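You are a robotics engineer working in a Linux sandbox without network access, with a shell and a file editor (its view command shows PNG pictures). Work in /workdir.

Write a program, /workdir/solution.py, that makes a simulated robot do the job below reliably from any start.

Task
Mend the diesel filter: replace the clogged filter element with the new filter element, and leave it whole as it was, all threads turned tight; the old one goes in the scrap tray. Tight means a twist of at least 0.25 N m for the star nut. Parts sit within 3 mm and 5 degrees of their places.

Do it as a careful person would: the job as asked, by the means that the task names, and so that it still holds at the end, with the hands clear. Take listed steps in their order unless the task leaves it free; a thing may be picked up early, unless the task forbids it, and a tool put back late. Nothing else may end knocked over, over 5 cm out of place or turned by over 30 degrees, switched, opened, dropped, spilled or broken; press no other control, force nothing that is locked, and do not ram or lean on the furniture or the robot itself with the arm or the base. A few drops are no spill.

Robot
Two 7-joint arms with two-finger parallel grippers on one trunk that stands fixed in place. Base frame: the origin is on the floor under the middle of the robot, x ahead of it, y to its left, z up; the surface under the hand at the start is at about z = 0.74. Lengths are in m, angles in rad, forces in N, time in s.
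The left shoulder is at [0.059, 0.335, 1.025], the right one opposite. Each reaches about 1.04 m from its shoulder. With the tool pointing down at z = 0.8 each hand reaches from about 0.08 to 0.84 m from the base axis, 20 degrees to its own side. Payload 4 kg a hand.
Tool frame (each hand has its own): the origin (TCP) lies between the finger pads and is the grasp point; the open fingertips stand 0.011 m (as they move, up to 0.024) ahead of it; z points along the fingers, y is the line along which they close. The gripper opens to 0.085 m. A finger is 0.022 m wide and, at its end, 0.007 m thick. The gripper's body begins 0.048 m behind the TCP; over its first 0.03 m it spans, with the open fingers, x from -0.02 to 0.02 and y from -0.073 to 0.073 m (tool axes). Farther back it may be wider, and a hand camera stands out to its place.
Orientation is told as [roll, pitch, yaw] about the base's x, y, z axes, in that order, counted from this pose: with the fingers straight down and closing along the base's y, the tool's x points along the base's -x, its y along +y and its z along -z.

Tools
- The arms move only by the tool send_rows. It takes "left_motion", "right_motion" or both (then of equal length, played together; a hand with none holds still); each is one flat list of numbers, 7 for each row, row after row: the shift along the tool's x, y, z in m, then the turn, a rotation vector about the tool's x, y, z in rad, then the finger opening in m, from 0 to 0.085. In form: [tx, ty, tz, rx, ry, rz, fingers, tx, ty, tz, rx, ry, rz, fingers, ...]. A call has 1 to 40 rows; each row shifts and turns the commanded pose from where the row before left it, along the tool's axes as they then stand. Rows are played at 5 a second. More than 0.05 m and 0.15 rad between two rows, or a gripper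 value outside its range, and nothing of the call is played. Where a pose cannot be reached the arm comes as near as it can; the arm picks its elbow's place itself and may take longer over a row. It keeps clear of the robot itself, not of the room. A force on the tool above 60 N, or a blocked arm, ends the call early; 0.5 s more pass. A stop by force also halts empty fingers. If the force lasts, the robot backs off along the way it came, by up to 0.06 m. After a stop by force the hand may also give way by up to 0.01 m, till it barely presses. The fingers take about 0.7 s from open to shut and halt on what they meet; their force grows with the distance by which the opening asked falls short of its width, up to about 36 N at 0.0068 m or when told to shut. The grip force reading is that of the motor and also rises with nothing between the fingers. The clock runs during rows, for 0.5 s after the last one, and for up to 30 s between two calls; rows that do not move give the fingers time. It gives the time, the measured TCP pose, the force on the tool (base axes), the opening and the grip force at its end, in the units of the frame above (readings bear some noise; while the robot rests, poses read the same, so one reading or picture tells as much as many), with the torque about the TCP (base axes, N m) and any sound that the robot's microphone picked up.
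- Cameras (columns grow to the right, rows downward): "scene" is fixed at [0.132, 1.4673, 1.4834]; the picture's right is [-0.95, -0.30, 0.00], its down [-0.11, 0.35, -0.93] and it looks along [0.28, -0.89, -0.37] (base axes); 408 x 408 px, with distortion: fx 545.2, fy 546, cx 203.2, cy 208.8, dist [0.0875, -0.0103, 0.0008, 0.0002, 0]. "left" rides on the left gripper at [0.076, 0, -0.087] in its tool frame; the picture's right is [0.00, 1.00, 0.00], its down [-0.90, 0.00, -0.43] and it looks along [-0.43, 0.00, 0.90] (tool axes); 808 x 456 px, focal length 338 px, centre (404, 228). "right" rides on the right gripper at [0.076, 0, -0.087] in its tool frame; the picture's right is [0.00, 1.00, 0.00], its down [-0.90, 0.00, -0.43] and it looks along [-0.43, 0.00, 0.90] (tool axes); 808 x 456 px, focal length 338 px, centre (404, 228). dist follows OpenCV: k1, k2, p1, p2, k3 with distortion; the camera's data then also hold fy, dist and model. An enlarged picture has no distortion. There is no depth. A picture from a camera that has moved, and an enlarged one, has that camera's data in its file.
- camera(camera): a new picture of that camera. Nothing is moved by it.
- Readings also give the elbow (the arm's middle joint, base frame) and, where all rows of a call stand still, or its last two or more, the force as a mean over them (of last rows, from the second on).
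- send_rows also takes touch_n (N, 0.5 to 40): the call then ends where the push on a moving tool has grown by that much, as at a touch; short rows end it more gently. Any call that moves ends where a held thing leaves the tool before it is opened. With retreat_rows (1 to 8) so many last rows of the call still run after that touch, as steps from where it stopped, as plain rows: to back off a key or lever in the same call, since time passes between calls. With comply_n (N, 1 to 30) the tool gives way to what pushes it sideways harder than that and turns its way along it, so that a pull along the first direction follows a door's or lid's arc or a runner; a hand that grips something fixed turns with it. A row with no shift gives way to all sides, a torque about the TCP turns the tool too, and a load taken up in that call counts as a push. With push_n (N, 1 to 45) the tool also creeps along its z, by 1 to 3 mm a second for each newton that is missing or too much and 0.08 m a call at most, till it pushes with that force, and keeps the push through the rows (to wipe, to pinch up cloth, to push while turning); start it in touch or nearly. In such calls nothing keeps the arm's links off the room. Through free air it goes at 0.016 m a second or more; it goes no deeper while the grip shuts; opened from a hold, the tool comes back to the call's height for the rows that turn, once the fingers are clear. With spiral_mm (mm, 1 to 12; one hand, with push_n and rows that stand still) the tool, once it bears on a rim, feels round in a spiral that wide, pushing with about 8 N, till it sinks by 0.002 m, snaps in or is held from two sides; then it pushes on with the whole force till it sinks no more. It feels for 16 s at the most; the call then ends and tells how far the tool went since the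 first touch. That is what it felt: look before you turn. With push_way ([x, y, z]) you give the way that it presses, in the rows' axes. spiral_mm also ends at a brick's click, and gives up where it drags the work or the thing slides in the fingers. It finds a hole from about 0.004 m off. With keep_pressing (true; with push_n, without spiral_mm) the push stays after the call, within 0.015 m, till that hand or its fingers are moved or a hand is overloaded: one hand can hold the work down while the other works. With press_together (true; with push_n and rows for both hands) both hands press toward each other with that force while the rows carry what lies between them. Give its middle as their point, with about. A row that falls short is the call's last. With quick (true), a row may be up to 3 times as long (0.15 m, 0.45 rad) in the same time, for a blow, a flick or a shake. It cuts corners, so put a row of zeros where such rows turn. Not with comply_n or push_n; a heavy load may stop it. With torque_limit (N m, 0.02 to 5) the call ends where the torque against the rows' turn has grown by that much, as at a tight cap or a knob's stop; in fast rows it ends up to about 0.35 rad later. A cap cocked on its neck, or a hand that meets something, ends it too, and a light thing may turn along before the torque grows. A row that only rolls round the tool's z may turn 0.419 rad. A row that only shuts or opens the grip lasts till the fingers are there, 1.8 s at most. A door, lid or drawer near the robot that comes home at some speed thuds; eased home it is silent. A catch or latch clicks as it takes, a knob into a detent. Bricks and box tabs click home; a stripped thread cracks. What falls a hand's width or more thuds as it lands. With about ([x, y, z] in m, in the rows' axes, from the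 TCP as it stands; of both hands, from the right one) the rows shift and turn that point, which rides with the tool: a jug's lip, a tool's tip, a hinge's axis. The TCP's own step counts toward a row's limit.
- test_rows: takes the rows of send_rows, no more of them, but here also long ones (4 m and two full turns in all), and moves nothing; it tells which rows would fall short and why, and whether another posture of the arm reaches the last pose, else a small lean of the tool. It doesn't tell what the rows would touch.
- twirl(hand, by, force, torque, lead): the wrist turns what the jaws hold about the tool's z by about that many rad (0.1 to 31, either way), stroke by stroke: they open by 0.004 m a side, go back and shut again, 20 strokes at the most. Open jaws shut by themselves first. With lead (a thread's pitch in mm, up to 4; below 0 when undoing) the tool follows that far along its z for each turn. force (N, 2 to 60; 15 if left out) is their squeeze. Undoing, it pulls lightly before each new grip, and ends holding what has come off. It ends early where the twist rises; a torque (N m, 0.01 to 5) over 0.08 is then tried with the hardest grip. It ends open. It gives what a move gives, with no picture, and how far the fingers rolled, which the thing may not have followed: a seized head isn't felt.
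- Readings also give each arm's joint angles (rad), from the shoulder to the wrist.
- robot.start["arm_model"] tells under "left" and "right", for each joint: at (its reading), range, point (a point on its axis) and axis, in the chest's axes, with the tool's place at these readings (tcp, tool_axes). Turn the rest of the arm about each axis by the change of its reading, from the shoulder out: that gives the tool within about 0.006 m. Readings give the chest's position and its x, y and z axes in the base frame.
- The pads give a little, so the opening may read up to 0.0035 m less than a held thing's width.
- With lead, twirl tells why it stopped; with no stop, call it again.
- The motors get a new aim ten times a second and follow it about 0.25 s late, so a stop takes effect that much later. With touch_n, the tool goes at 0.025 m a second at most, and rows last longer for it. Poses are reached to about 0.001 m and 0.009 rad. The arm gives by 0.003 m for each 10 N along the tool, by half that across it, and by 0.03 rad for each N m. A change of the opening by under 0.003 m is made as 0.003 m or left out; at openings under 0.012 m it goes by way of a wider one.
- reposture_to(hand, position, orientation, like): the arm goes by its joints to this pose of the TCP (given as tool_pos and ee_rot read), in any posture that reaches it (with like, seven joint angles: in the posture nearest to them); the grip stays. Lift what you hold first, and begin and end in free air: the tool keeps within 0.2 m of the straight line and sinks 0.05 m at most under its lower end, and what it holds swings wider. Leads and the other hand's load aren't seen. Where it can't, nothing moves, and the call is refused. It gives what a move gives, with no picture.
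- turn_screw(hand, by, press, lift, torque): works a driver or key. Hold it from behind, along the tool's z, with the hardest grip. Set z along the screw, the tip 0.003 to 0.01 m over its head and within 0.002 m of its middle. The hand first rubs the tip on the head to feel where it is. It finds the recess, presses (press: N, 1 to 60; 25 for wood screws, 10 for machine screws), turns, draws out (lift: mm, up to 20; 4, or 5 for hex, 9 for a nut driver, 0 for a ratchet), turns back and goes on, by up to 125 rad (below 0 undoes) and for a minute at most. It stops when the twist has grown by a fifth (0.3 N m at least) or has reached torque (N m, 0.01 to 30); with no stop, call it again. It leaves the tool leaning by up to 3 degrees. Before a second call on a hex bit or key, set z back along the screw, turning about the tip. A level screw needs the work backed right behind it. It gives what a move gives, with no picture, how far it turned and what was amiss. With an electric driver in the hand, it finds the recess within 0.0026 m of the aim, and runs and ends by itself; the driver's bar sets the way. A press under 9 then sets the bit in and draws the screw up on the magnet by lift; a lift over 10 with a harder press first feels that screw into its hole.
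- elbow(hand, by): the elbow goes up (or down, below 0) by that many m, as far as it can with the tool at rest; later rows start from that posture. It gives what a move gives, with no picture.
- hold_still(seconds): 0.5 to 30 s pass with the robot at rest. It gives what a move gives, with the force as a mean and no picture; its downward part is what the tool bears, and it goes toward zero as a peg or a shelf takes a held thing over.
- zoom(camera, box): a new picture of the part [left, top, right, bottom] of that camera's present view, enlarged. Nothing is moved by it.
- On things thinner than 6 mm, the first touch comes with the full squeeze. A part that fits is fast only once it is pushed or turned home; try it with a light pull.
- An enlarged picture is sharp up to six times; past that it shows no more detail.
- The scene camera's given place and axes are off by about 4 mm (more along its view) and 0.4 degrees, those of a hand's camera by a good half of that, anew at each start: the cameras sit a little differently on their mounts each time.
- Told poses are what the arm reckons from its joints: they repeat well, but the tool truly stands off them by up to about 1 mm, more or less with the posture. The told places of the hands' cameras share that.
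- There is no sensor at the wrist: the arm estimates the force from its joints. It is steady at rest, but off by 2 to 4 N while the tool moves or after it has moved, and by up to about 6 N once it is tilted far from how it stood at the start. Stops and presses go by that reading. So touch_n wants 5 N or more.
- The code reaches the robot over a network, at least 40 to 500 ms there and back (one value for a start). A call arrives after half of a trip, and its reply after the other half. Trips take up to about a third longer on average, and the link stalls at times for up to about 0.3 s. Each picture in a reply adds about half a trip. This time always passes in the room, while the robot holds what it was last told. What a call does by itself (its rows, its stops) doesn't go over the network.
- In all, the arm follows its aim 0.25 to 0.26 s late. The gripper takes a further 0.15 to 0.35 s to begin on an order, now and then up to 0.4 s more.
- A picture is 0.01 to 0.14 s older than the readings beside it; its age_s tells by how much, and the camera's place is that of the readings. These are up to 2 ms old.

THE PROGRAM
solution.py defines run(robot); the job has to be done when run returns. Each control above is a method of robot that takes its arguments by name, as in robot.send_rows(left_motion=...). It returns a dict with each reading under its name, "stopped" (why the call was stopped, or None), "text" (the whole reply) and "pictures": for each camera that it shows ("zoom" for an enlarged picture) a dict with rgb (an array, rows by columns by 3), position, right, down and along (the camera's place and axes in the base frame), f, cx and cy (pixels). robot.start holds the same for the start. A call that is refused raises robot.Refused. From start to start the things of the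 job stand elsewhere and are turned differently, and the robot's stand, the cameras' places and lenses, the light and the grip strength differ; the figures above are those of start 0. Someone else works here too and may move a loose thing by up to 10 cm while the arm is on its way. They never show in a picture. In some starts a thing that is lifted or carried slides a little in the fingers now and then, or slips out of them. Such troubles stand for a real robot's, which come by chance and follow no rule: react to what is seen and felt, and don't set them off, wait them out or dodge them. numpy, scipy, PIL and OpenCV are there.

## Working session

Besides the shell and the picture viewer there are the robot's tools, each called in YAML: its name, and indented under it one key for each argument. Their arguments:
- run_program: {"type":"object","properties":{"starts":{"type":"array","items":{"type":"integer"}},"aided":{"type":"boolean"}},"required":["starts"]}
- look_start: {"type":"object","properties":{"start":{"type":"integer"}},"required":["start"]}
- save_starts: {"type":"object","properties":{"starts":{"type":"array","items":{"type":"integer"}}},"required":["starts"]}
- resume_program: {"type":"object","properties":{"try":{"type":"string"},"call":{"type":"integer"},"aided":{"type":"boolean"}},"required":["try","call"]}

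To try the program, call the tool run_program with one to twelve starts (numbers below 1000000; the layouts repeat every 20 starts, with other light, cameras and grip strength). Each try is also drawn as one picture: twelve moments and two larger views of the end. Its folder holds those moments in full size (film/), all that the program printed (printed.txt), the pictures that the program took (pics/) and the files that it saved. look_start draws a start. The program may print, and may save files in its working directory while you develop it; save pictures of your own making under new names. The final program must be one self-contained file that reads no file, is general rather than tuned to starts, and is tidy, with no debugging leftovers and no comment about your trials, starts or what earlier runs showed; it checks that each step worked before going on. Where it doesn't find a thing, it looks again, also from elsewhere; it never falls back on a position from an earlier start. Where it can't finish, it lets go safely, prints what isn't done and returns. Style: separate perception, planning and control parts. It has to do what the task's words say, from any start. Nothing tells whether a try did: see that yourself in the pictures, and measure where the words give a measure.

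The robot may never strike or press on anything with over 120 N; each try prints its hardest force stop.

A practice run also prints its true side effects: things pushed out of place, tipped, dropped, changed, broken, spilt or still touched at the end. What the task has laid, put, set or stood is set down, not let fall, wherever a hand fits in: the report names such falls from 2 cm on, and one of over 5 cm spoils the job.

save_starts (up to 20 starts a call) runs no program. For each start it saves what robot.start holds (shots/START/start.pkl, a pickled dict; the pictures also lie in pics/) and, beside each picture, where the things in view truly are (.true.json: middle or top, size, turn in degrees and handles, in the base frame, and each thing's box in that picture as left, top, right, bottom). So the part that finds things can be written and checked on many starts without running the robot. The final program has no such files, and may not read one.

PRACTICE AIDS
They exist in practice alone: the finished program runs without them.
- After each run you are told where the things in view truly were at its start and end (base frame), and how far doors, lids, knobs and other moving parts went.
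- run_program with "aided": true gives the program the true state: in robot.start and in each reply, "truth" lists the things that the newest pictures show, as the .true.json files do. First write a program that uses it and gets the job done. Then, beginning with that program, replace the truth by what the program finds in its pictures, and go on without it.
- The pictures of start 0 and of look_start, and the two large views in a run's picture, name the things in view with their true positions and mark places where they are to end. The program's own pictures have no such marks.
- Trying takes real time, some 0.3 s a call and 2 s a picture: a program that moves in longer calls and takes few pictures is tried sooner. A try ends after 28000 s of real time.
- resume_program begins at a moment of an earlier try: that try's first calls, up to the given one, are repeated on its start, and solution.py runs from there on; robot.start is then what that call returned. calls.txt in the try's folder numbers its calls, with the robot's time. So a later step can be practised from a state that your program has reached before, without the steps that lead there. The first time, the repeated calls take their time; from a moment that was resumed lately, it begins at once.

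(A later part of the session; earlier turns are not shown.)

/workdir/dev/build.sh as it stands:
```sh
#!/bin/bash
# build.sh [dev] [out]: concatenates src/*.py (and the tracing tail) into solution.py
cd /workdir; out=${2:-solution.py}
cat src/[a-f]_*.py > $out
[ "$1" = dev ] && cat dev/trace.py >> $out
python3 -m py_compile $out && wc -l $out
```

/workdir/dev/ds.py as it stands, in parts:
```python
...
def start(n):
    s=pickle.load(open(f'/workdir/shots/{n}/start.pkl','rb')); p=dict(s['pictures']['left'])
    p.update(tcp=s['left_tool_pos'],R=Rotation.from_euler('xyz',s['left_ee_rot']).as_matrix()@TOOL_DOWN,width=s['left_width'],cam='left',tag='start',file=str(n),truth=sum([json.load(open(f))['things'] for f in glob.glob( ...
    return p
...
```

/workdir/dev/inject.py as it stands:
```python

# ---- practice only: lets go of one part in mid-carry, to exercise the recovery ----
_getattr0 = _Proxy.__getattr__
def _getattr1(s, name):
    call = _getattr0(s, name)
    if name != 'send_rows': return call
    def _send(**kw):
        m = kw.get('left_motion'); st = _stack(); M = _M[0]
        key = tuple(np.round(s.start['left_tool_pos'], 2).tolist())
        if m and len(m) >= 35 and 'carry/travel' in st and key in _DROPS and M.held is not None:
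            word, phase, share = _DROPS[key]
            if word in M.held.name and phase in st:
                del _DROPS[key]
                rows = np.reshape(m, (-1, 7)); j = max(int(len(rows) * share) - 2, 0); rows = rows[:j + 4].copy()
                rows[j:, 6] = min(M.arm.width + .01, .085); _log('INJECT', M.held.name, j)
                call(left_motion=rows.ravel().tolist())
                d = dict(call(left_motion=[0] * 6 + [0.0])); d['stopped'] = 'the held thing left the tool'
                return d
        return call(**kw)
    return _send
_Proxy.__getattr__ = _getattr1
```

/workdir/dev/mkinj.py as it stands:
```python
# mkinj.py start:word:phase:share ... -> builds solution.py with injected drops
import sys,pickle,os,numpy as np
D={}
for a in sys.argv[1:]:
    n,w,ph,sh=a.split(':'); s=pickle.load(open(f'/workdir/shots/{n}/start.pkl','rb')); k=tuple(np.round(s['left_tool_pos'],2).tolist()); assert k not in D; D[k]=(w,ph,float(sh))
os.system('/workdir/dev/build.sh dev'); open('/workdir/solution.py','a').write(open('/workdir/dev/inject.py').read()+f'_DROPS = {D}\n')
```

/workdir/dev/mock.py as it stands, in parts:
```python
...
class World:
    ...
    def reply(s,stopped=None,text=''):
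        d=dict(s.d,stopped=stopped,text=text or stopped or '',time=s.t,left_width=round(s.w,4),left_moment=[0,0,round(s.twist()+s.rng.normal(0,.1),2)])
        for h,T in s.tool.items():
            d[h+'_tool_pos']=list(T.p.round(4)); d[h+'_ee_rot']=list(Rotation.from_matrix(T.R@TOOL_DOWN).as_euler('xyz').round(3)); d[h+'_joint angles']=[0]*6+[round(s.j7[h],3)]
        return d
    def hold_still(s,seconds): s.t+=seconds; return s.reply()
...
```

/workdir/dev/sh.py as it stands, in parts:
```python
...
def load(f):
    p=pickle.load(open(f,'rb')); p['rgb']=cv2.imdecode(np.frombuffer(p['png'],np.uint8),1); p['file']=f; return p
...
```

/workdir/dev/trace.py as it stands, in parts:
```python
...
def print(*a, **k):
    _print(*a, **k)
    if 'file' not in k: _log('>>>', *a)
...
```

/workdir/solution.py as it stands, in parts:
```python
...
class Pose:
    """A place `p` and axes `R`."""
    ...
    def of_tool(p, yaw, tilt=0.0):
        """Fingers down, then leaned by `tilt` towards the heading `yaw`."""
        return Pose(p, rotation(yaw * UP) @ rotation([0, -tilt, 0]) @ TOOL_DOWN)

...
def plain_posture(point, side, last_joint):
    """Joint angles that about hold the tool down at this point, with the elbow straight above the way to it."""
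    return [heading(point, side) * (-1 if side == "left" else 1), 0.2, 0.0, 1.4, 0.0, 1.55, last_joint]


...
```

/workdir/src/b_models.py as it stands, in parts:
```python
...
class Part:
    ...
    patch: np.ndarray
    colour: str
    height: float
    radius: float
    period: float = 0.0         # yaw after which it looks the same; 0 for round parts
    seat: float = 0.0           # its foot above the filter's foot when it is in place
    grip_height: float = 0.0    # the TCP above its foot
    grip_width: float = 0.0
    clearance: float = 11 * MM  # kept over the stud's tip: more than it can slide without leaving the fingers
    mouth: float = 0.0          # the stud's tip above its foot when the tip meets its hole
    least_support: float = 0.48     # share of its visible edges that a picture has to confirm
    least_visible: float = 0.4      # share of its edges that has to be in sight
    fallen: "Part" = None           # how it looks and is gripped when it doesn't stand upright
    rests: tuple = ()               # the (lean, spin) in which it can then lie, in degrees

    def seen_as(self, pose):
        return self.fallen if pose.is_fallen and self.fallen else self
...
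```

```bash
cd /workdir; for s in 61 27 33 13; do echo == $s; grep -E '^[0-9]+ t' runs/029_start$s/log.txt | cut -c1-230; done
```

```text
== 61
1 t6/3 survey/unwind reposture_to {'hand': 'left', 'position': [0.3966, 0.2332, 1.15], 'orientation': [0, 0, np.float64(0.6687233539395177)], 'like': [0.2928692996502753, 0.2, 0.0, 1.4, 0.0, 1.55, 2.18]} p 0.3970 0.2327 1.1500 r 0
2 t10/7 survey/move 14  p 0.2794 -0.4013 1.1498 r -0.002 0.004 -1.033 F 0.0 0.9 -1.4 Mz 0.15 w 0.0852 j7 2.492 j13 -0.6 -0.2
3 t17/11 survey/calibrate/travel/move 30  p 0.5550 0.0165 0.9761 r 0.004 0.000 -1.627 F -0.4 -0.9 -0.5 Mz 0.03 w 0.0852 j7 -1.857 j13 0.8 0.5
5 t22/14 survey/calibrate/travel/move 17  p 0.5463 0.0345 0.9964 r 0.000 0.004 2.550 F 0.8 -1.0 -0.8 Mz -0.11 w 0.0852 j7 0.079 j13 0.6 0.1
7 t27/18 survey/calibrate/travel/move 17  p 0.5258 0.0359 0.9759 r -0.004 -0.004 0.452 F -0.3 1.0 1.2 Mz 0.03 w 0.0852 j7 1.939 j13 0.3 -0.4
9 t32/28 withdraw/rise_to/move 2  p 0.5257 0.0361 0.9812 r -0.004 -0.004 0.452 F 0.5 1.0 -0.9 Mz -0.12 w 0.0852 j7 1.941 j13 0.3 -0.4
10 t33/29 withdraw/move 6  p 0.5250 0.0360 1.1012 r -0.004 -0.004 0.452 F -0.7 -1.6 -0.7 Mz 0.07 w 0.0852 j7 1.983 j13 0.4 -0.4
== 27
1 t6/3 survey/unwind reposture_to {'hand': 'left', 'position': [0.3921, 0.2411, 1.15], 'orientation': [0, 0, np.float64(0.6088254268060245)], 'like': [0.2747672267837687, 0.2, 0.0, 1.4, 0.0, 1.55, 2.258]} p 0.3922 0.2415 1.1500 r 
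2 t10/7 survey/move 10  p 0.2795 -0.3007 1.1493 r 0.000 -0.002 -0.590 F 0.0 1.6 -0.1 Mz 0.0 w 0.0852 j7 2.349 j13 0.4 0.2
3 t17/10 survey/calibrate/travel/move 32  p 0.6522 0.1215 0.9757 r 0.000 0.000 -1.400 F -0.4 -0.8 0.1 Mz -0.05 w 0.0852 j7 -1.848 j13 0.6 0.7
5 t21/14 survey/calibrate/travel/move 17  p 0.6391 0.1370 0.9952 r 0.005 -0.002 2.784 F -0.6 -2.7 0.8 Mz -0.05 w 0.0852 j7 0.133 j13 0.4 0.3
7 t26/17 survey/calibrate/travel/move 17  p 0.6196 0.1336 0.9751 r -0.005 0.005 0.681 F -0.1 -1.0 0.2 Mz 0.05 w 0.0852 j7 2.053 j13 0.2 -0.2
9 t31/27 withdraw/rise_to/move 2  p 0.6196 0.1336 0.9807 r -0.005 0.005 0.683 F -1.4 -1.1 -0.2 Mz 0.04 w 0.0852 j7 2.051 j13 0.2 -0.2
10 t33/28 withdraw/move 6  p 0.6194 0.1341 1.1001 r -0.005 0.005 0.683 F -0.4 0.0 -0.4 Mz -0.13 w 0.0852 j7 2.075 j13 0.3 -0.2
== 33
1 t6/3 survey/unwind reposture_to {'hand': 'right', 'position': [0.3982, -0.2303, 1.15], 'orientation': [0, 0, np.float64(-0.44220315807700933)], 'like': [0.2993894955127839, 0.2, 0.0, 1.4, 0.0, 1.55, 2.4]} p 0.3976 -0.2298 1.1499
2 t10/7 survey/move 13  p 0.2808 -0.5045 1.1489 r -0.007 0.005 -1.396 F 0.8 2.9 3.4 Mz 0.1 w 0.0851 j7 2.365 j13 -0.2 0.4
3 t18/11 survey/calibrate/travel/move 34  p 0.5537 -0.0874 0.9746 r 0.000 0.000 -1.764 F 1.1 -1.0 -0.1 Mz 0.32 w 0.0851 j7 -1.913 j13 0.9 0.5
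5 t22/15 survey/calibrate/travel/move 16  p 0.5473 -0.0688 0.9947 r -0.003 -0.004 2.416 F 0.9 0.3 1.1 Mz 0.13 w 0.0851 j7 0.098 j13 0.7 0.2
7 t27/18 survey/calibrate/travel/move 16  p 0.5277 -0.0644 0.9753 r -0.004 0.002 0.318 F 1.1 0.2 0.7 Mz 0.23 w 0.0851 j7 2.035 j13 0.6 -0.2
9 t32/26 withdraw/rise_to/move 2  p 0.5274 -0.0646 0.9802 r -0.003 0.002 0.319 F 0.6 0.5 0.7 Mz 0.11 w 0.0851 j7 2.035 j13 0.6 -0.2
10 t34/27 withdraw/move 6  p 0.5168 -0.0559 1.0996 r 0.002 0.002 0.319 F 1.0 1.3 1.9 Mz 0.11 w 0.0851 j7 2.063 j13 0.6 -0.2
== 13
1 t6/3 survey/unwind reposture_to {'hand': 'right', 'position': [0.3872, -0.2489, 1.15], 'orientation': [0, 0, np.float64(-0.6350339805467617)], 'like': [0.25655867304303137, 0.2, 0.0, 1.4, 0.0, 1.55, 2.25]} p 0.3873 -0.2484 1.149
2 t10/7 survey/move 13  p 0.2790 -0.5051 1.1490 r 0.000 0.007 -1.546 F -0.5 0.2 1.9 Mz 0.09 w 0.0853 j7 2.217 j13 -0.2 0.5
3 t18/11 survey/calibrate/travel/move 34  p 0.5546 -0.0889 0.9752 r -0.002 -0.002 -1.761 F -1.1 0.6 -1.0 Mz -0.27 w 0.0853 j7 -1.969 j13 0.8 0.4
5 t23/15 survey/calibrate/travel/move 17  p 0.5481 -0.0699 0.9951 r 0.002 0.000 2.419 F 1.0 -0.2 -0.5 Mz -0.26 w 0.0853 j7 0.033 j13 0.7 -0.0
7 t27/18 survey/calibrate/travel/move 17  p 0.5293 -0.0659 0.9746 r 0.000 -0.003 0.314 F -0.1 0.1 0.4 Mz -0.02 w 0.0853 j7 1.974 j13 0.5 -0.4
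9 t32/28 withdraw/rise_to/move 2  p 0.5289 -0.0658 0.9799 r 0.000 -0.004 0.316 F -0.7 1.1 -0.6 Mz -0.11 w 0.0853 j7 1.974 j13 0.5 -0.4
10 t34/29 withdraw/move 6  p 0.5170 -0.0561 1.1005 r -0.002 -0.004 0.316 F -0.7 0.5 0.4 Mz -0.26 w 0.0853 j7 2.026 j13 0.6 -0.4
```

```bash
cd /workdir; sed -i "s/key = tuple(np.round(s.start\['left_tool_pos'\], 2).tolist())/key = tuple(np.round(s.start['left_tool_pos'] + s.start['right_tool_pos'], 3).tolist())/" dev/inject.py; sed -i "s/k=tuple(np.round(s\['left_tool_pos'\],2).tolist())/k=tuple(np.round(s['left_tool_pos']+s['right_tool_pos'],3).tolist())/" dev/mkinj.py; python3 -c "
import pickle; s=pickle.load(open('shots/61/start.pkl','rb')); print(type(s['left_tool_pos']))"; dev/build.sh dev; cat dev/mockall.sh; grep -n 'joint angles' dev/mock.py; time dev/mockall.sh 2>&1 | tail -25
```

```text
<class 'list'>
1885 solution.py
#!/bin/bash
# mockall.sh [opts]: all 20 layouts; prints only what is not plain success
cd /workdir; (python3 dev/mock.py "$@" 0 1 2 3 4 5 6 7 8 9 > /tmp/a.txt 2>&1 & python3 dev/mock.py "$@" 10 11 12 13 14 15 16 17 18 19 > /tmp/b.txt 2>&1; wait)
cat /tmp/a.txt /tmp/b.txt | tr '\n' ' ' | sed -E 's/(D=[0-9.]+\.\.[0-9.]+)/\1/g; s/ ([0-9]{1,2} (The|Trying|Stopped|Traceback))/\n\1/g' | sed 's/The filter is mended. *//; s/Trying again: /T:/g' | cut -c1-330; echo
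23:        s.j7={h:s.d[h+'_joint angles'][-1] for h in s.tool}; s.w=.085; s.asked=.085; s.held=None; s.thread=-0.3; s.t=0; s.engaged=True
54:            d[h+'_tool_pos']=list(T.p.round(4)); d[h+'_ee_rot']=list(Rotation.from_matrix(T.R@TOOL_DOWN).as_euler('xyz').round(3)); d[h+'_joint angles']=[0]*6+[round(s.j7[h],3)]
0 ok=True twist=0.61 sim=552 calls=[255, 67] cpu=10 D=0.377..0.715
1 ok=True twist=0.55 sim=550 calls=[254, 67] cpu=7 D=0.386..0.713
2 ok=True twist=0.55 sim=539 calls=[249, 68] cpu=8 D=0.394..0.713
3 ok=True twist=0.50 sim=538 calls=[246, 66] cpu=9 D=0.390..0.714
4 ok=True twist=0.61 sim=538 calls=[248, 66] cpu=9 D=0.476..0.726
5 ok=True twist=0.61 sim=542 calls=[248, 66] cpu=8 D=0.388..0.713
6 ok=True twist=0.50 sim=546 calls=[253, 67] cpu=8 D=0.386..0.713
7 ok=True twist=0.66 sim=547 calls=[256, 67] cpu=9 D=0.441..0.715
8 ok=True twist=0.72 sim=542 calls=[252, 68] cpu=8 D=0.364..0.684
9 ok=True twist=0.61 sim=534 calls=[248, 68] cpu=9 D=0.417..0.715
10 ok=True twist=0.50 sim=536 calls=[246, 68] cpu=10 D=0.463..0.715
11 ok=True twist=0.50 sim=537 calls=[246, 66] cpu=9 D=0.458..0.715
12 ok=True twist=0.61 sim=548 calls=[255, 67] cpu=11 D=0.470..0.726
13 Traceback (most recent call last):   File "/tmp/sol6088.py", line 1883, in run   File "/tmp/sol6088.py", line 1801, in run   File "/tmp/sol6088.py", line 1250, in attempt   File "/tmp/sol6088.py", line 1389, in survey   File "/tmp/sol6088.py", line 1168, in unwind   File "/tmp/sol6088.py", line 1837, in call AttributeError: '
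14 ok=True twist=0.55 sim=538 calls=[247, 66] cpu=10 D=0.451..0.715
15 ok=True twist=0.61 sim=539 calls=[248, 66] cpu=7 D=0.385..0.713
16 ok=True twist=0.55 sim=539 calls=[249, 68] cpu=8 D=0.427..0.715
17 ok=True twist=0.50 sim=536 calls=[244, 66] cpu=7 D=0.372..0.684
18 ok=True twist=0.66 sim=549 calls=[256, 69] cpu=9 D=0.408..0.715
19 ok=True twist=0.61 sim=549 calls=[257, 67] cpu=9 D=0.387..0.713 

real	1m26.005s
user	2m27.100s
sys	0m15.049s
```

```bash
cd /workdir; sed -i 's/clearance: float = 11 \* MM/clearance: float = 10 * MM/' src/b_models.py; sed -n 15,75p dev/mock.py | cut -c1-260
```

```text
        for f in glob.glob(f'/workdir/shots/{n%20}/pics/*.true.json'):
            for t in json.load(open(f))['things']:
                if t['name'] in _NAMES:
                    P=PARTS[_NAMES[t['name']]]
                    s.P[P]=Pose.upright(np.array(t['top'])-[0,0,.004] if P is TRAY else at_height(t['centre'],t['foot_top_z'][0]),np.radians(t['yaw']+(90 if P in(BOWL,BOARD,TRAY) else 0)))
        f=at_height(s.P[DOME].p,.752); s.P[BOWL]=Pose(f); s.P[BOARD]=Pose(f+[.07,0,-.012])
        for P in (OLD_ELEMENT,PLATE,DOME,NUT): s.P[P]=Pose(f+P.seat*UP,s.P[P].R if P in s.P else np.eye(3))
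        s.tool={h:Pose(s.d[h+'_tool_pos'],Rotation.from_euler('xyz',s.d[h+'_ee_rot']).as_matrix()@TOOL_DOWN) for h in('left','right')}
        s.j7={h:s.d[h+'_joint angles'][-1] for h in s.tool}; s.w=.085; s.asked=.085; s.held=None; s.thread=-0.3; s.t=0; s.engaged=True
        p=s.start['pictures']['left']; s.cam=s.tool['left'].inverse()@Pose(p['position'],np.column_stack([p[k] for k in('right','down','along')]))
        s.warn=set(); s.moved=False; s.maxD=0; s.minD=9
    def on_stud(s,P): return flat_distance(s.P[P].p,s.P[BOWL].p)<(1.4*MM if P is s.held else 3*MM) and s.P[P].p[2]+P.mouth<s.P[BOWL].p[2]+.165
    def floor(s,P,pose):
        f=s.P[BOWL].p; d=flat_distance(pose.p,f)
        if d<1.4*MM or (d<4*MM and pose.p[2]+P.mouth<f[2]+.162): return f[2]+P.seat+(NUT_TRAVEL if P is NUT else 0)
        if d<P.radius: return f[2]+.165-P.mouth
        if np.all(abs(s.P[TRAY].to_local(pose.p)[:2])<[.06,.07]): return .756
        return .752 if np.all(abs(s.P[BOARD].to_local(pose.p)[:2])<[.16,.4]) else .74
    def drop(s,why):
        P=s.held; s.held=None; pose=s.P[P]
        if P is NUT and s.engaged: return
        z=s.floor(P,pose)
        if pose.p[2]-z>.02: s.warn.add(f'{why} {P.name} fell {pose.p[2]-z:.3f}')
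        s.P[P]=Pose.upright(at_height(s.P[BOWL].p if flat_distance(pose.p,s.P[BOWL].p)<4*MM else pose.p,z),pose.yaw)
    def fingers(s,w):
        T=s.tool['left']; s.asked=w
        if s.held and w>s.held.grip_width: s.drop('released')
        if not s.held:
            s.w=w
            for P in (NUT,DOME,PLATE,OLD_ELEMENT,NEW_ELEMENT):
                if w<P.grip_width and np.linalg.norm(s.P[P].p+P.grip_height*UP-T.p)<.008:
                    s.held=P; s.w=P.grip_width; s.inh=T.inverse()@s.P[P]; s.z0=T.p[2]
                    if not s.on_stud(P): s.inh=pose_in_hand(P,s.P[P],T)
                    s.slip=s.rng.uniform(.003,.03) if s.rng.random()<OPT.get('slip',0) else 9
                    break
    def twist(s): return .12+(max(0,-s.thread)*1.4 if s.engaged and s.held is NUT else 0)
    def reply(s,stopped=None,text=''):
        d=dict(s.d,stopped=stopped,text=text or stopped or '',time=s.t,left_width=round(s.w,4),left_moment=[0,0,round(s.twist()+s.rng.normal(0,.1),2)])
        for h,T in s.tool.items():
            d[h+'_tool_pos']=list(T.p.round(4)); d[h+'_ee_rot']=list(Rotation.from_matrix(T.R@TOOL_DOWN).as_euler('xyz').round(3)); d[h+'_joint angles']=[0]*6+[round(s.j7[h],3)]
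        return d
    def hold_still(s,seconds): s.t+=seconds; return s.reply()
    def send_rows(s,**k):
        h='left' if 'left_motion' in k else 'right'; sg=1 if h=='left' else -1
        m=np.reshape(k[h+'_motion'],(-1,7)); assert 1<=len(m)<=40; piv=np.array(k.get('about',[0,0,0.])); s.t+=.8; tw0=s.twist()
        if h=='left' and not s.moved and s.rng.random()<OPT.get('mover',0):
            c=[P for P in (NEW_ELEMENT,NUT,DOME,PLATE) if P is not s.held and flat_distance(s.P[P].p,s.P[BOWL].p)>.05]; P=c and c[s.rng.integers(len(c))]
            if c and s.tool[h].p[2]>.93:
                q=s.P[P].shifted(at_height(s.rng.uniform(-.07,.07,2),0))
                if flat_distance(q.p,s.P[BOWL].p)>.14 and all(flat_distance(q.p,s.P[o].p)>.09 for o in c if o is not P):
                    s.P[P]=Pose(at_height(q.p,s.floor(P,q)),q.R); s.moved=True; _log('*** moved',P.name,s.P[P].p)
        for r in m:
            assert np.linalg.norm(r[:3])<=.05 and (np.linalg.norm(r[3:6])<=.15 or (abs(r[5])<=.419 and not r[3:5].any() and np.linalg.norm(r[:3])<.0003)) and 0<=r[6]<=.085,r
            s.t+=max(.2,np.linalg.norm(r[:3])/.025*('touch_n' in k),abs(r[5])/1.15)
            n=int(max(np.linalg.norm(r[:3])/.0005*('touch_n' in k),1))
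            for _ in range(n):
                T0=s.tool[h]; T=T0@Pose(piv+r[:3]/n,rotation(r[3:6]/n))@Pose(-piv)
                dy=nearest_angle(T.yaw-T0.yaw,0); D=np.linalg.norm(T.p-.31*T.R[:,2]-SHOULDERS[h]); j=s.j7[h]+sg*(heading(T.p,h)-heading(T0.p,h)-dy)
                if h=='left': s.maxD=max(s.maxD,D); s.minD=min(s.minD,D)
                if D>.73 or D<.28 or abs(j)>max(3.07,abs(s.j7[h])+.02): s.warn.add(f'reach {_stack()} D={D:.3f} j7={j:.2f}'); return s.reply(text='out of reach')
                P=s.held if h=='left' else None; hit=False
```

```bash
cd /workdir; python3 - <<'E'
s=open('dev/mock.py').read()
s=s.replace("=[0]*6+[round(s.j7[h],3)]","=plain_posture(T.p,h,round(s.j7[h],3))")
s=s.replace("    def hold_still(","    def reposture_to(s,hand,position,orientation,like): s.tool[hand]=Pose.of_tool(position,orientation[2]); s.j7[hand]=like[-1]; return s.reply()\n    def hold_still(",1)
open('dev/mock.py','w').write(s)
E
dev/build.sh dev; python3 dev/mock.py 13 4 12; dev/mockall.sh slip=0.15 mover=0.01 seed=5 | cut -c1-200;  python3 dev/mkinj.py 72:nut:park:0.5 73:nut:stud:0.5 74:nut:stud:0.85 75:nut:park:0.25 76:plate:park:0.5 77:plate:stud:0.5 78:plate:park:0.8 79:plate:stud:0.25 40:clogged:scrap:0.4 41:clogged:scrap:0.7 43:new:stud:0.5 45:dome:park:0.5; tail -1 solution.py | cut -c1-400
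```

```text
1885 solution.py
13 The filter is mended.
   ok=True twist=0.72 sim=540 calls=[251, 66] cpu=9 D=0.449..0.715
4 The filter is mended.
   ok=True twist=0.61 sim=538 calls=[248, 66] cpu=9 D=0.476..0.726
12 The filter is mended.
   ok=True twist=0.61 sim=547 calls=[255, 67] cpu=9 D=0.470..0.726
0 ok=True twist=0.50 sim=547 calls=[257, 70] cpu=7 D=0.377..0.715 hand near new element take_off/park/set_down/release/set_fingers hand near new element take_off/park/carry/travel/move hand near new e
1 ok=True twist=0.55 sim=539 calls=[247, 66] cpu=8 D=0.386..0.713
2 T:a part slipped out of the fingers. T:a part slipped out of the fingers. T:a part slipped out of the fingers. ok=True twist=0.61 sim=644 calls=[317, 90] cpu=8 D=0.394..0.713 slip clogged element fe
3 T:a part slipped out of the fingers. T:a part slipped out of the fingers. ok=True twist=0.50 sim=610 calls=[287, 78] cpu=8 D=0.392..0.714 slip star nut fell 0.055
4 T:a part slipped out of the fingers. T:a part slipped out of the fingers. ok=True twist=0.66 sim=605 calls=[293, 79] cpu=10 D=0.475..0.726 slip dome fell 0.062
5 ok=True twist=0.55 sim=540 calls=[251, 69] cpu=8 D=0.389..0.713
6 T:a part slipped out of the fingers. T:a part slipped out of the fingers. T:a part slipped out of the fingers. T:a part slipped out of the fingers. ok=True twist=0.66 sim=651 calls=[330, 96] cpu=10 
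7 T:a part slipped out of the fingers. ok=True twist=0.66 sim=568 calls=[273, 76] cpu=11 D=0.442..0.715 slip pressure plate fell 0.021
8 T:a part slipped out of the fingers. T:a part slipped out of the fingers. T:a part slipped out of the fingers. ok=True twist=0.72 sim=610 calls=[310, 89] cpu=10 D=0.365..0.683 slip dome fell 0.026
9 T:a part slipped out of the fingers. T:a part slipped out of the fingers. ok=True twist=0.61 sim=598 calls=[291, 81] cpu=9 D=0.417..0.715
10 T:a part slipped out of the fingers. ok=True twist=0.50 sim=567 calls=[272, 78] cpu=8 D=0.463..0.715 slip new element fell 0.020
11 ok=True twist=0.50 sim=546 calls=[253, 67] cpu=7 D=0.459..0.715
12 T:a part slipped out of the fingers. ok=True twist=0.61 sim=573 calls=[268, 73] cpu=10 D=0.470..0.727
13 T:a part slipped out of the fingers. ok=True twist=0.61 sim=571 calls=[269, 73] cpu=8 D=0.449..0.715 slip pressure plate fell 0.020
14 T:a part slipped out of the fingers. T:a part slipped out of the fingers. ok=True twist=0.50 sim=596 calls=[291, 82] cpu=8 D=0.452..0.715 hand near new element take_off/park/set_down/release/set_fi
15 T:a part slipped out of the fingers. T:a part slipped out of the fingers. T:a part slipped out of the fingers. ok=True twist=0.61 sim=642 calls=[314, 89] cpu=9 D=0.385..0.714 slip pressure plate fe
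16 T:a part slipped out of the fingers. ok=True twist=0.61 sim=569 calls=[272, 76] cpu=9 D=0.427..0.715 slip new element fell 0.060
17 T:a part slipped out of the fingers. ok=True twist=0.61 sim=566 calls=[272, 76] cpu=8 D=0.361..0.683 slip dome fell 0.030
18 T:a part slipped out of the fingers. ok=True twist=0.50 sim=573 calls=[269, 75] cpu=7 D=0.408..0.715 slip pressure plate fell 0.062
19 T:a part slipped out of the fingers. ok=True twist=0.50 sim=565 calls=[266, 72] cpu=8 D=0.388..0.713 slip dome fell 0.059 

1885 solution.py
_DROPS = {(0.4, 0.226, 1.173, 0.351, -0.134, 1.187): ('nut', 'park', 0.5), (0.455, 0.068, 1.064, 0.466, -0.279, 1.084): ('nut', 'stud', 0.5), (0.443, 0.123, 1.115, 0.416, -0.197, 1.127): ('nut', 'stud', 0.85), (0.353, 0.13, 1.151, 0.412, -0.204, 1.114): ('nut', 'park', 0.25), (0.329, 0.184, 1.19, 0.409, -0.209, 1.096): ('plate', 'park', 0.5), (0.38, 0.258, 1.119, 0.453, -0.076, 1.097): ('plate', '
```

```bash
cd /workdir; cat > dev/mv.py <<'E'
# jumps of things that the hand did not hold
import re,glob,sys,numpy as np
for f in sorted(glob.glob('/workdir/runs/0[12]*/log.txt')):
    T={}; last=''; hist=[]; seen={}
    for l in open(f):
        m=re.match(r'(\d+) t(\d+)/\d+ (\S+) .*? p (\S+) (\S+) (\S+) .* w (\S+)',l)
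        if m: hist.append((int(m[1]),m[3],np.array([float(m[i]) for i in (4,5,6)]),float(m[7])))
        m=re.match(r' +T (.+?) (-?[\d.]+) (-?[\d.]+) (-?[\d.]+) (\S+) (\S+)$',l)
        if m:
            n=m[1]; p=np.array([float(m[i]) for i in (2,3,4)])
            if n in T and n!='spring':
                d=np.linalg.norm((p-T[n])[:2]); H=hist[seen[n]:]
                near=min([np.linalg.norm(h[2]-T[n]-[0,0,.05]) for h in H] or [9])
                if d>.008 and abs(p[2]-T[n][2])<.014 and near>.075 and float(m[6])<5:
                    print(f.split('/')[-2],n,T[n],'->',p,f'd {d:.3f} nearest hand {near:.2f}; seen at',hist[-1][0],hist[-1][1][-50:],'since',H[0][0] if H else None)
            T[n]=p; seen[n]=len(hist)
E
python3 dev/mv.py | cut -c1-220
```

```text
012_start18 clogged element [ 0.576 -0.189  0.756] -> [ 0.567 -0.189  0.756] d 0.009 nearest hand 0.17; seen at 259 fasten/grip_nut/roll since 155
028_start71 clogged element [ 0.637 -0.192  0.756] -> [ 0.629 -0.192  0.756] d 0.008 nearest hand 0.23; seen at 253 put_on/move since 150
028_start71 scrap tray [ 0.64  -0.195  0.756] -> [ 0.648 -0.195  0.756] d 0.008 nearest hand 0.24; seen at 253 put_on/move since 150
```

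```bash
cd /workdir; sed -i 's/and near>.075 and/and max(p[2],T[n][2])<.758 and/' dev/mv.py; python3 dev/mv.py | cut -c1-220
```

```text
012_start18 scrap tray [ 0.585 -0.195  0.756] -> [ 0.593 -0.195  0.756] d 0.008 nearest hand 0.03; seen at 205 put_on/move since 1
012_start18 clogged element [ 0.576 -0.189  0.756] -> [ 0.567 -0.189  0.756] d 0.009 nearest hand 0.17; seen at 259 fasten/grip_nut/roll since 155
012_start4 new element [0.58  0.223 0.752] -> [0.581 0.282 0.752] d 0.059 nearest hand 0.04; seen at 164 put_on/pick/hover_over/set_fingers since 1
020_start18 pressure plate [0.448 0.031 0.746] -> [ 0.39  -0.016  0.74 ] d 0.075 nearest hand 0.01; seen at 96 approach/stand_up/regroup/search/tour/travel/move since 3
021_start18 pressure plate [0.46  0.067 0.746] -> [0.409 0.012 0.74 ] d 0.075 nearest hand 0.01; seen at 61 approach/stand_up/regroup/search/tour/travel/move since 3
023_start36 dome [0.425 0.15  0.74 ] -> [0.359 0.156 0.74 ] d 0.066 nearest hand 0.05; seen at 168 start_on_stud/pick/grasp/lower_round/lower_to/feel since 83
023_start39 star nut [0.396 0.021 0.74 ] -> [0.408 0.097 0.74 ] d 0.077 nearest hand 0.02; seen at 212 start_on_stud/pick/grasp/lower_round/lower_to/feel since 65
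027_start29 dome [0.425 0.199 0.74 ] -> [0.372 0.226 0.74 ] d 0.059 nearest hand 0.05; seen at 169 start_on_stud/pick/grasp/lower_round/lower_to/feel since 83
028_start62 filter bowl [0.535 0.02  0.752] -> [ 0.535 -0.006  0.752] d 0.026 nearest hand 0.05; seen at 115 regroup/search/tour/travel/move since 1
028_start65 new element [0.449 0.24  0.752] -> [0.49  0.146 0.752] d 0.103 nearest hand 0.03; seen at 133 regroup/search/tour/travel/move since 1
028_start71 clogged element [ 0.637 -0.192  0.756] -> [ 0.629 -0.192  0.756] d 0.008 nearest hand 0.23; seen at 253 put_on/move since 150
028_start71 scrap tray [ 0.64  -0.195  0.756] -> [ 0.648 -0.195  0.756] d 0.008 nearest hand 0.24; seen at 253 put_on/move since 150
```

run_program:
  starts: [72,73,74,75,76,77,78,79,40,41,43,45]
  aided: true

```text
start 72: the program ran to its end; ended at 692 s after 271 calls; force stops 0; side effects: filter knob on the floor; picture: runs/030_start72/film.png
truly, at the start (base frame, m): new filter element middle [0.64, 0.31, 0.792], turned 180.0 degrees; filter dome middle [0.635, 0.02, 0.863], turned -90.0 degrees; star nut middle [0.635, 0.019, 0.918], turned -90.0 degrees; filter scrap top [0.635, -0.245, 0.756], turned -90.0 degrees
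truly, at the end (base frame, m): filter dome middle [0.635, 0.02, 0.863], turned -89.0 degrees; clogged filter element middle [0.636, -0.235, 0.796], turned -106.0 degrees; filter scrap top [0.635, -0.245, 0.756], turned -90.0 degrees; scrap tray middle [0.635, -0.245, 0.767], turned -90.0 degrees; diesel filter bowl middle [0.635, 0.02, 0.834], turned -90.0 degrees
Trying again: a part slipped out of the fingers.
Stopped: the star nut was not found. Not done: screw the star nut tight; check that the clogged element is still in the tray.

start 73: the program ran to its end; ended at 595 s after 271 calls; force stops 0; side effects: none; picture: runs/030_start73/film.png
truly, at the start (base frame, m): new filter element middle [0.501, 0.063, 0.792], turned -48.0 degrees; filter dome middle [0.535, -0.08, 0.863], turned -90.0 degrees; star nut middle [0.535, -0.08, 0.918], turned -90.0 degrees; filter scrap top [0.535, -0.345, 0.756], turned -90.0 degrees; diesel filter bowl middle [0.535, -0.08, 0.834], turned -90.0 degrees; scrap tray middle [0.535, -0.345, 0.767], turned -90.0 degrees; filter job board middle [0.605, -0.08, 0.746], turned -90.0 degrees
truly, at the end (base frame, m): filter dome middle [0.535, -0.08, 0.863], turned -87.0 degrees; star nut middle [0.535, -0.08, 0.925], turned -87.0 degrees; clogged filter element middle [0.539, -0.335, 0.796], turned -103.0 degrees; filter scrap top [0.535, -0.345, 0.756], turned -90.0 degrees; diesel filter bowl middle [0.535, -0.079, 0.834], turned -90.0 degrees; filter job board middle [0.605, -0.08, 0.746], turned -90.0 degrees; scrap tray middle [0.535, -0.345, 0.767], turned -90.0 degrees; diesel filter leaflet middle [0.88, -0.1, 0.873], turned -90.0 degrees
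Trying again: a part slipped out of the fingers.
Trying again: a pose was out of reach.
Trying again: a pose was out of reach.
Trying again: a pose was out of reach.
Trying again: a pose was out of reach.
Stopped: a pose was out of reach. Not done: screw the star nut tight; check that the clogged element is still in the tray.
The hand may not be clear: a pose was out of reach.

start 74: the program ran to its end; ended at 539 s after 235 calls; force stops 0; side effects: filter knob is still touched; picture: runs/030_start74/film.png
truly, at the start (base frame, m): new filter element middle [0.588, 0.256, 0.792], turned 107.0 degrees; filter dome middle [0.585, -0.03, 0.863], turned -90.0 degrees; star nut middle [0.585, -0.03, 0.918], turned -90.0 degrees; filter scrap top [0.585, -0.295, 0.756], turned -90.0 degrees; diesel filter bowl middle [0.585, -0.03, 0.834], turned -90.0 degrees; scrap tray middle [0.585, -0.295, 0.767], turned -90.0 degrees
truly, at the end (base frame, m): filter dome middle [0.585, -0.03, 0.863], turned -88.0 degrees; star nut middle [0.112, 0.101, 0.752], turned 135.0 degrees; clogged filter element middle [0.589, -0.285, 0.796], turned -104.0 degrees; filter scrap top [0.585, -0.295, 0.756], turned -90.0 degrees; diesel filter bowl middle [0.585, -0.03, 0.834], turned -90.0 degrees; scrap tray middle [0.585, -0.295, 0.767], turned -90.0 degrees; filter job board middle [0.655, -0.03, 0.746], turned -90.0 degrees
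Trying again: a part slipped out of the fingers.
Stopped: the star nut was not found. Not done: screw the star nut tight; check that the clogged element is still in the tray.

start 75: the program ran to its end; ended at 811 s after 352 calls; force stops 0; side effects: none; picture: runs/030_start75/film.png
truly, at the start (base frame, m): new filter element middle [0.45, 0.202, 0.792], turned -20.0 degrees; filter dome middle [0.535, 0.02, 0.863], turned -90.0 degrees; star nut middle [0.535, 0.019, 0.918], turned -90.0 degrees; filter scrap top [0.535, -0.245, 0.756], turned -90.0 degrees; scrap tray middle [0.535, -0.245, 0.767], turned -90.0 degrees; diesel filter bowl middle [0.535, 0.02, 0.834], turned -90.0 degrees
truly, at the end (base frame, m): filter dome middle [0.535, 0.02, 0.863], turned -88.0 degrees; star nut middle [0.536, 0.02, 0.918], turned -37.0 degrees; clogged filter element middle [0.535, -0.242, 0.796], turned -107.0 degrees; filter scrap top [0.535, -0.245, 0.756], turned -90.0 degrees; scrap tray middle [0.535, -0.245, 0.767], turned -90.0 degrees; diesel filter bowl middle [0.535, 0.02, 0.834], turned -90.0 degrees; filter job board middle [0.605, 0.02, 0.746], turned -90.0 degrees
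Trying again: a part slipped out of the fingers.
Trying again: a part slipped out of the fingers.
The filter is mended.

start 76: the program ran to its end; ended at 543 s after 294 calls; force stops 0; side effects: none; picture: runs/030_start76/film.png
truly, at the start (base frame, m): new filter element middle [0.543, 0.237, 0.792], turned 156.0 degrees; filter dome middle [0.585, 0.02, 0.863], turned -90.0 degrees; star nut middle [0.585, 0.02, 0.918], turned -90.0 degrees; filter scrap top [0.585, -0.245, 0.756], turned -90.0 degrees; scrap tray middle [0.585, -0.245, 0.767], turned -90.0 degrees; diesel filter bowl middle [0.585, 0.02, 0.834], turned -90.0 degrees
truly, at the end (base frame, m): new filter element middle [0.585, 0.019, 0.818], turned 138.0 degrees; pressure plate middle [0.585, 0.019, 0.864], turned 141.0 degrees; filter spring middle [0.597, 0.183, 0.765], turned 145.0 degrees; filter dome middle [0.423, 0.151, 0.782], turned -86.0 degrees; star nut middle [0.446, 0.022, 0.752], turned 45.0 degrees; clogged filter element middle [0.59, -0.237, 0.796], turned -106.0 degrees; filter scrap top [0.585, -0.245, 0.756], turned -90.0 degrees; diesel filter bowl middle [0.585, 0.02, 0.834], turned -90.0 degrees; filter job board middle [0.655, 0.02, 0.746], turned -90.0 degrees
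Trying again: a part slipped out of the fingers.
Trying again: the spring stuck on the stud.
Trying again: the spring stuck on the stud.
Trying again: the spring stuck on the stud.
Trying again: the spring stuck on the stud.
Trying again: the spring stuck on the stud.
Stopped: the spring stuck on the stud. Not done: see that the spring sits on the pressure plate; fit the dome; screw the star nut tight; check that the clogged element is still in the tray.

start 77: the program ran to its end; ended at 314 s after 148 calls; force stops 0; side effects: none; picture: runs/030_start77/film.png
truly, at the start (base frame, m): new filter element middle [0.473, 0.338, 0.792], turned -75.0 degrees; filter dome middle [0.535, 0.07, 0.863], turned -90.0 degrees; star nut middle [0.535, 0.069, 0.918], turned -90.0 degrees; filter scrap top [0.535, -0.195, 0.756], turned -90.0 degrees; diesel filter bowl middle [0.535, 0.07, 0.834], turned -90.0 degrees; scrap tray middle [0.535, -0.195, 0.767], turned -90.0 degrees; filter job board middle [0.605, 0.07, 0.746], turned -90.0 degrees
truly, at the end (base frame, m): new filter element middle [0.421, 0.253, 0.773], turned 35.0 degrees; pressure plate middle [0.557, 0.248, 0.758], turned -74.0 degrees; filter spring middle [0.558, 0.248, 0.769], turned -74.0 degrees; filter dome middle [0.375, 0.201, 0.782], turned -84.0 degrees; star nut middle [0.396, 0.07, 0.752], turned 45.0 degrees; clogged filter element middle [0.541, -0.193, 0.796], turned -108.0 degrees; filter scrap top [0.535, -0.195, 0.756], turned -90.0 degrees; diesel filter bowl middle [0.535, 0.07, 0.834], turned -90.0 degrees; filter job board middle [0.605, 0.07, 0.746], turned -90.0 degrees
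Trying again: a part slipped out of the fingers.
Stopped: the new element lies where the hand can't take it. Not done: fit the new element; fit the pressure plate; see that the spring sits on the pressure plate; fit the dome; screw the star nut tight; check that the clogged element is still in the tray.

start 78: the program ran to its end; ended at 511 s after 253 calls; force stops 0; side effects: none; picture: runs/030_start78/film.png
truly, at the start (base frame, m): new filter element middle [0.589, 0.23, 0.792], turned 152.0 degrees; filter dome middle [0.585, 0.07, 0.863], turned -90.0 degrees; star nut middle [0.585, 0.069, 0.918], turned -90.0 degrees; filter scrap top [0.585, -0.195, 0.756], turned -90.0 degrees; diesel filter bowl middle [0.585, 0.07, 0.834], turned -90.0 degrees
truly, at the end (base frame, m): filter dome middle [0.585, 0.07, 0.863], turned -91.0 degrees; star nut middle [0.585, 0.07, 0.918], turned 41.0 degrees; clogged filter element middle [0.568, -0.186, 0.796], turned -95.0 degrees; filter scrap top [0.592, -0.195, 0.756], turned -91.0 degrees; scrap tray middle [0.592, -0.195, 0.767], turned -91.0 degrees; diesel filter bowl middle [0.585, 0.07, 0.834], turned -90.0 degrees; filter job board middle [0.655, 0.07, 0.746], turned -90.0 degrees
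Trying again: a part slipped out of the fingers.
The filter is mended.

start 79: the program ran to its end; ended at 422 s after 210 calls; force stops 0; side effects: none; picture: runs/030_start79/film.png
truly, at the start (base frame, m): new filter element middle [0.472, 0.217, 0.792], turned 71.0 degrees; filter dome middle [0.535, 0.02, 0.863], turned -90.0 degrees; star nut middle [0.535, 0.019, 0.918], turned -90.0 degrees; filter scrap top [0.535, -0.245, 0.756], turned -90.0 degrees
truly, at the end (base frame, m): new filter element middle [0.535, 0.02, 0.818], turned 47.0 degrees; pressure plate middle [0.535, 0.021, 0.864], turned -92.0 degrees; filter spring middle [0.432, 0.105, 0.753], turned -176.0 degrees; filter dome middle [0.616, 0.21, 0.794], turned -69.0 degrees; star nut middle [0.395, 0.02, 0.752], turned 44.0 degrees; clogged filter element middle [0.542, -0.245, 0.796], turned -106.0 degrees; filter scrap top [0.535, -0.245, 0.756], turned -90.0 degrees; diesel filter bowl middle [0.535, 0.02, 0.834], turned -90.0 degrees; filter job board middle [0.605, 0.02, 0.746], turned -90.0 degrees
Trying again: a part slipped out of the fingers.
Trying again: the fingers met something on the way to the spring.
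Stopped: the spring lies where the hand can't take it. Not done: see that the spring sits on the pressure plate; fit the dome; screw the star nut tight; check that the clogged element is still in the tray.

start 40: the program ran to its end; ended at 400 s after 179 calls; force stops 0; side effects: filter old was dropped, not set down; picture: runs/030_start40/film.png
truly, at the start (base frame, m): new filter element middle [0.512, 0.211, 0.792], turned 2.0 degrees; filter dome middle [0.585, 0.07, 0.863], turned -90.0 degrees; star nut middle [0.585, 0.069, 0.918], turned -90.0 degrees; filter scrap top [0.585, -0.195, 0.756], turned -90.0 degrees; scrap tray middle [0.585, -0.195, 0.767], turned -90.0 degrees; diesel filter bowl middle [0.585, 0.07, 0.834], turned -90.0 degrees; filter job board middle [0.655, 0.07, 0.746], turned -90.0 degrees
truly, at the end (base frame, m): new filter element middle [0.512, 0.211, 0.792], turned 2.0 degrees; pressure plate middle [0.402, 0.171, 0.746], turned -89.0 degrees; filter spring middle [0.402, 0.171, 0.757], turned -89.0 degrees; filter dome middle [0.635, 0.269, 0.794], turned -70.0 degrees; star nut middle [0.445, 0.071, 0.752], turned 46.0 degrees; clogged filter element middle [0.58, -0.068, 0.792], turned -102.0 degrees; filter scrap top [0.585, -0.195, 0.756], turned -90.0 degrees; diesel filter bowl middle [0.585, 0.07, 0.834], turned -90.0 degrees; scrap tray middle [0.585, -0.195, 0.767], turned -90.0 degrees; filter job board middle [0.655, 0.07, 0.746], turned -90.0 degrees
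Trying again: a part slipped out of the fingers.
Trying again: the clogged element isn't between the fingers.
Trying again: the clogged element isn't between the fingers.
Trying again: the clogged element isn't between the fingers.
Trying again: the clogged element isn't between the fingers.
Stopped: the clogged element isn't between the fingers. Not done: put the clogged element in the scrap tray; fit the new element; fit the pressure plate; see that the spring sits on the pressure plate; fit the dome; screw the star nut tight; check that the clogged element is still in the tray.

start 41: the program ran to its end; ended at 523 s after 259 calls; force stops 0; side effects: filter old was dropped, not set down; picture: runs/030_start41/film.png
truly, at the start (base frame, m): new filter element middle [0.476, 0.278, 0.792], turned -151.0 degrees; filter dome middle [0.535, 0.02, 0.863], turned -90.0 degrees; star nut middle [0.535, 0.02, 0.918], turned -90.0 degrees; filter scrap top [0.535, -0.245, 0.756], turned -90.0 degrees; diesel filter bowl middle [0.535, 0.02, 0.834], turned -90.0 degrees
truly, at the end (base frame, m): filter dome middle [0.535, 0.019, 0.863], turned -90.0 degrees; star nut middle [0.536, 0.02, 0.918], turned 33.0 degrees; clogged filter element middle [0.524, -0.204, 0.796], turned -104.0 degrees; filter scrap top [0.535, -0.245, 0.756], turned -90.0 degrees; scrap tray middle [0.535, -0.245, 0.767], turned -90.0 degrees; diesel filter bowl middle [0.535, 0.019, 0.834], turned -90.0 degrees; filter job board middle [0.605, 0.02, 0.746], turned -90.0 degrees
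Trying again: a part slipped out of the fingers.
The filter is mended.

start 43: the program ran to its end; ended at 584 s after 279 calls; force stops 0; side effects: none; picture: runs/030_start43/film.png
truly, at the start (base frame, m): new filter element middle [0.45, 0.252, 0.792], turned -79.0 degrees; filter dome middle [0.535, 0.02, 0.863], turned -90.0 degrees; star nut middle [0.535, 0.02, 0.918], turned -90.0 degrees; filter scrap top [0.535, -0.245, 0.756], turned -90.0 degrees
truly, at the end (base frame, m): filter dome middle [0.537, 0.021, 0.863], turned -85.0 degrees; star nut middle [0.537, 0.021, 0.918], turned 21.0 degrees; clogged filter element middle [0.54, -0.243, 0.796], turned -107.0 degrees; filter scrap top [0.535, -0.245, 0.756], turned -90.0 degrees; scrap tray middle [0.535, -0.245, 0.767], turned -90.0 degrees; diesel filter bowl middle [0.537, 0.021, 0.834], turned -91.0 degrees; filter job board middle [0.605, 0.02, 0.746], turned -90.0 degrees
Trying again: a part slipped out of the fingers.
Trying again: the pressure plate stuck on the stud.
The filter is mended.

start 45: the program ran to its end; ended at 592 s after 255 calls; force stops 0; side effects: none; picture: runs/030_start45/film.png
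truly, at the start (base frame, m): new filter element middle [0.449, 0.24, 0.792], turned -158.0 degrees; filter dome middle [0.535, 0.02, 0.863], turned -90.0 degrees; star nut middle [0.535, 0.02, 0.918], turned -90.0 degrees; filter scrap top [0.535, -0.245, 0.756], turned -90.0 degrees; scrap tray middle [0.535, -0.245, 0.767], turned -90.0 degrees; diesel filter bowl middle [0.535, 0.02, 0.834], turned -90.0 degrees; filter job board middle [0.605, 0.02, 0.746], turned -90.0 degrees
truly, at the end (base frame, m): filter dome middle [0.533, 0.021, 0.863], turned -87.0 degrees; star nut middle [0.534, 0.021, 0.918], turned 36.0 degrees; clogged filter element middle [0.54, -0.235, 0.796], turned -106.0 degrees; filter scrap top [0.535, -0.245, 0.756], turned -90.0 degrees; scrap tray middle [0.535, -0.245, 0.767], turned -90.0 degrees; diesel filter bowl middle [0.534, 0.02, 0.834], turned -90.0 degrees; filter job board middle [0.605, 0.02, 0.746], turned -90.0 degrees
Trying again: a part slipped out of the fingers.
The filter is mended.
```

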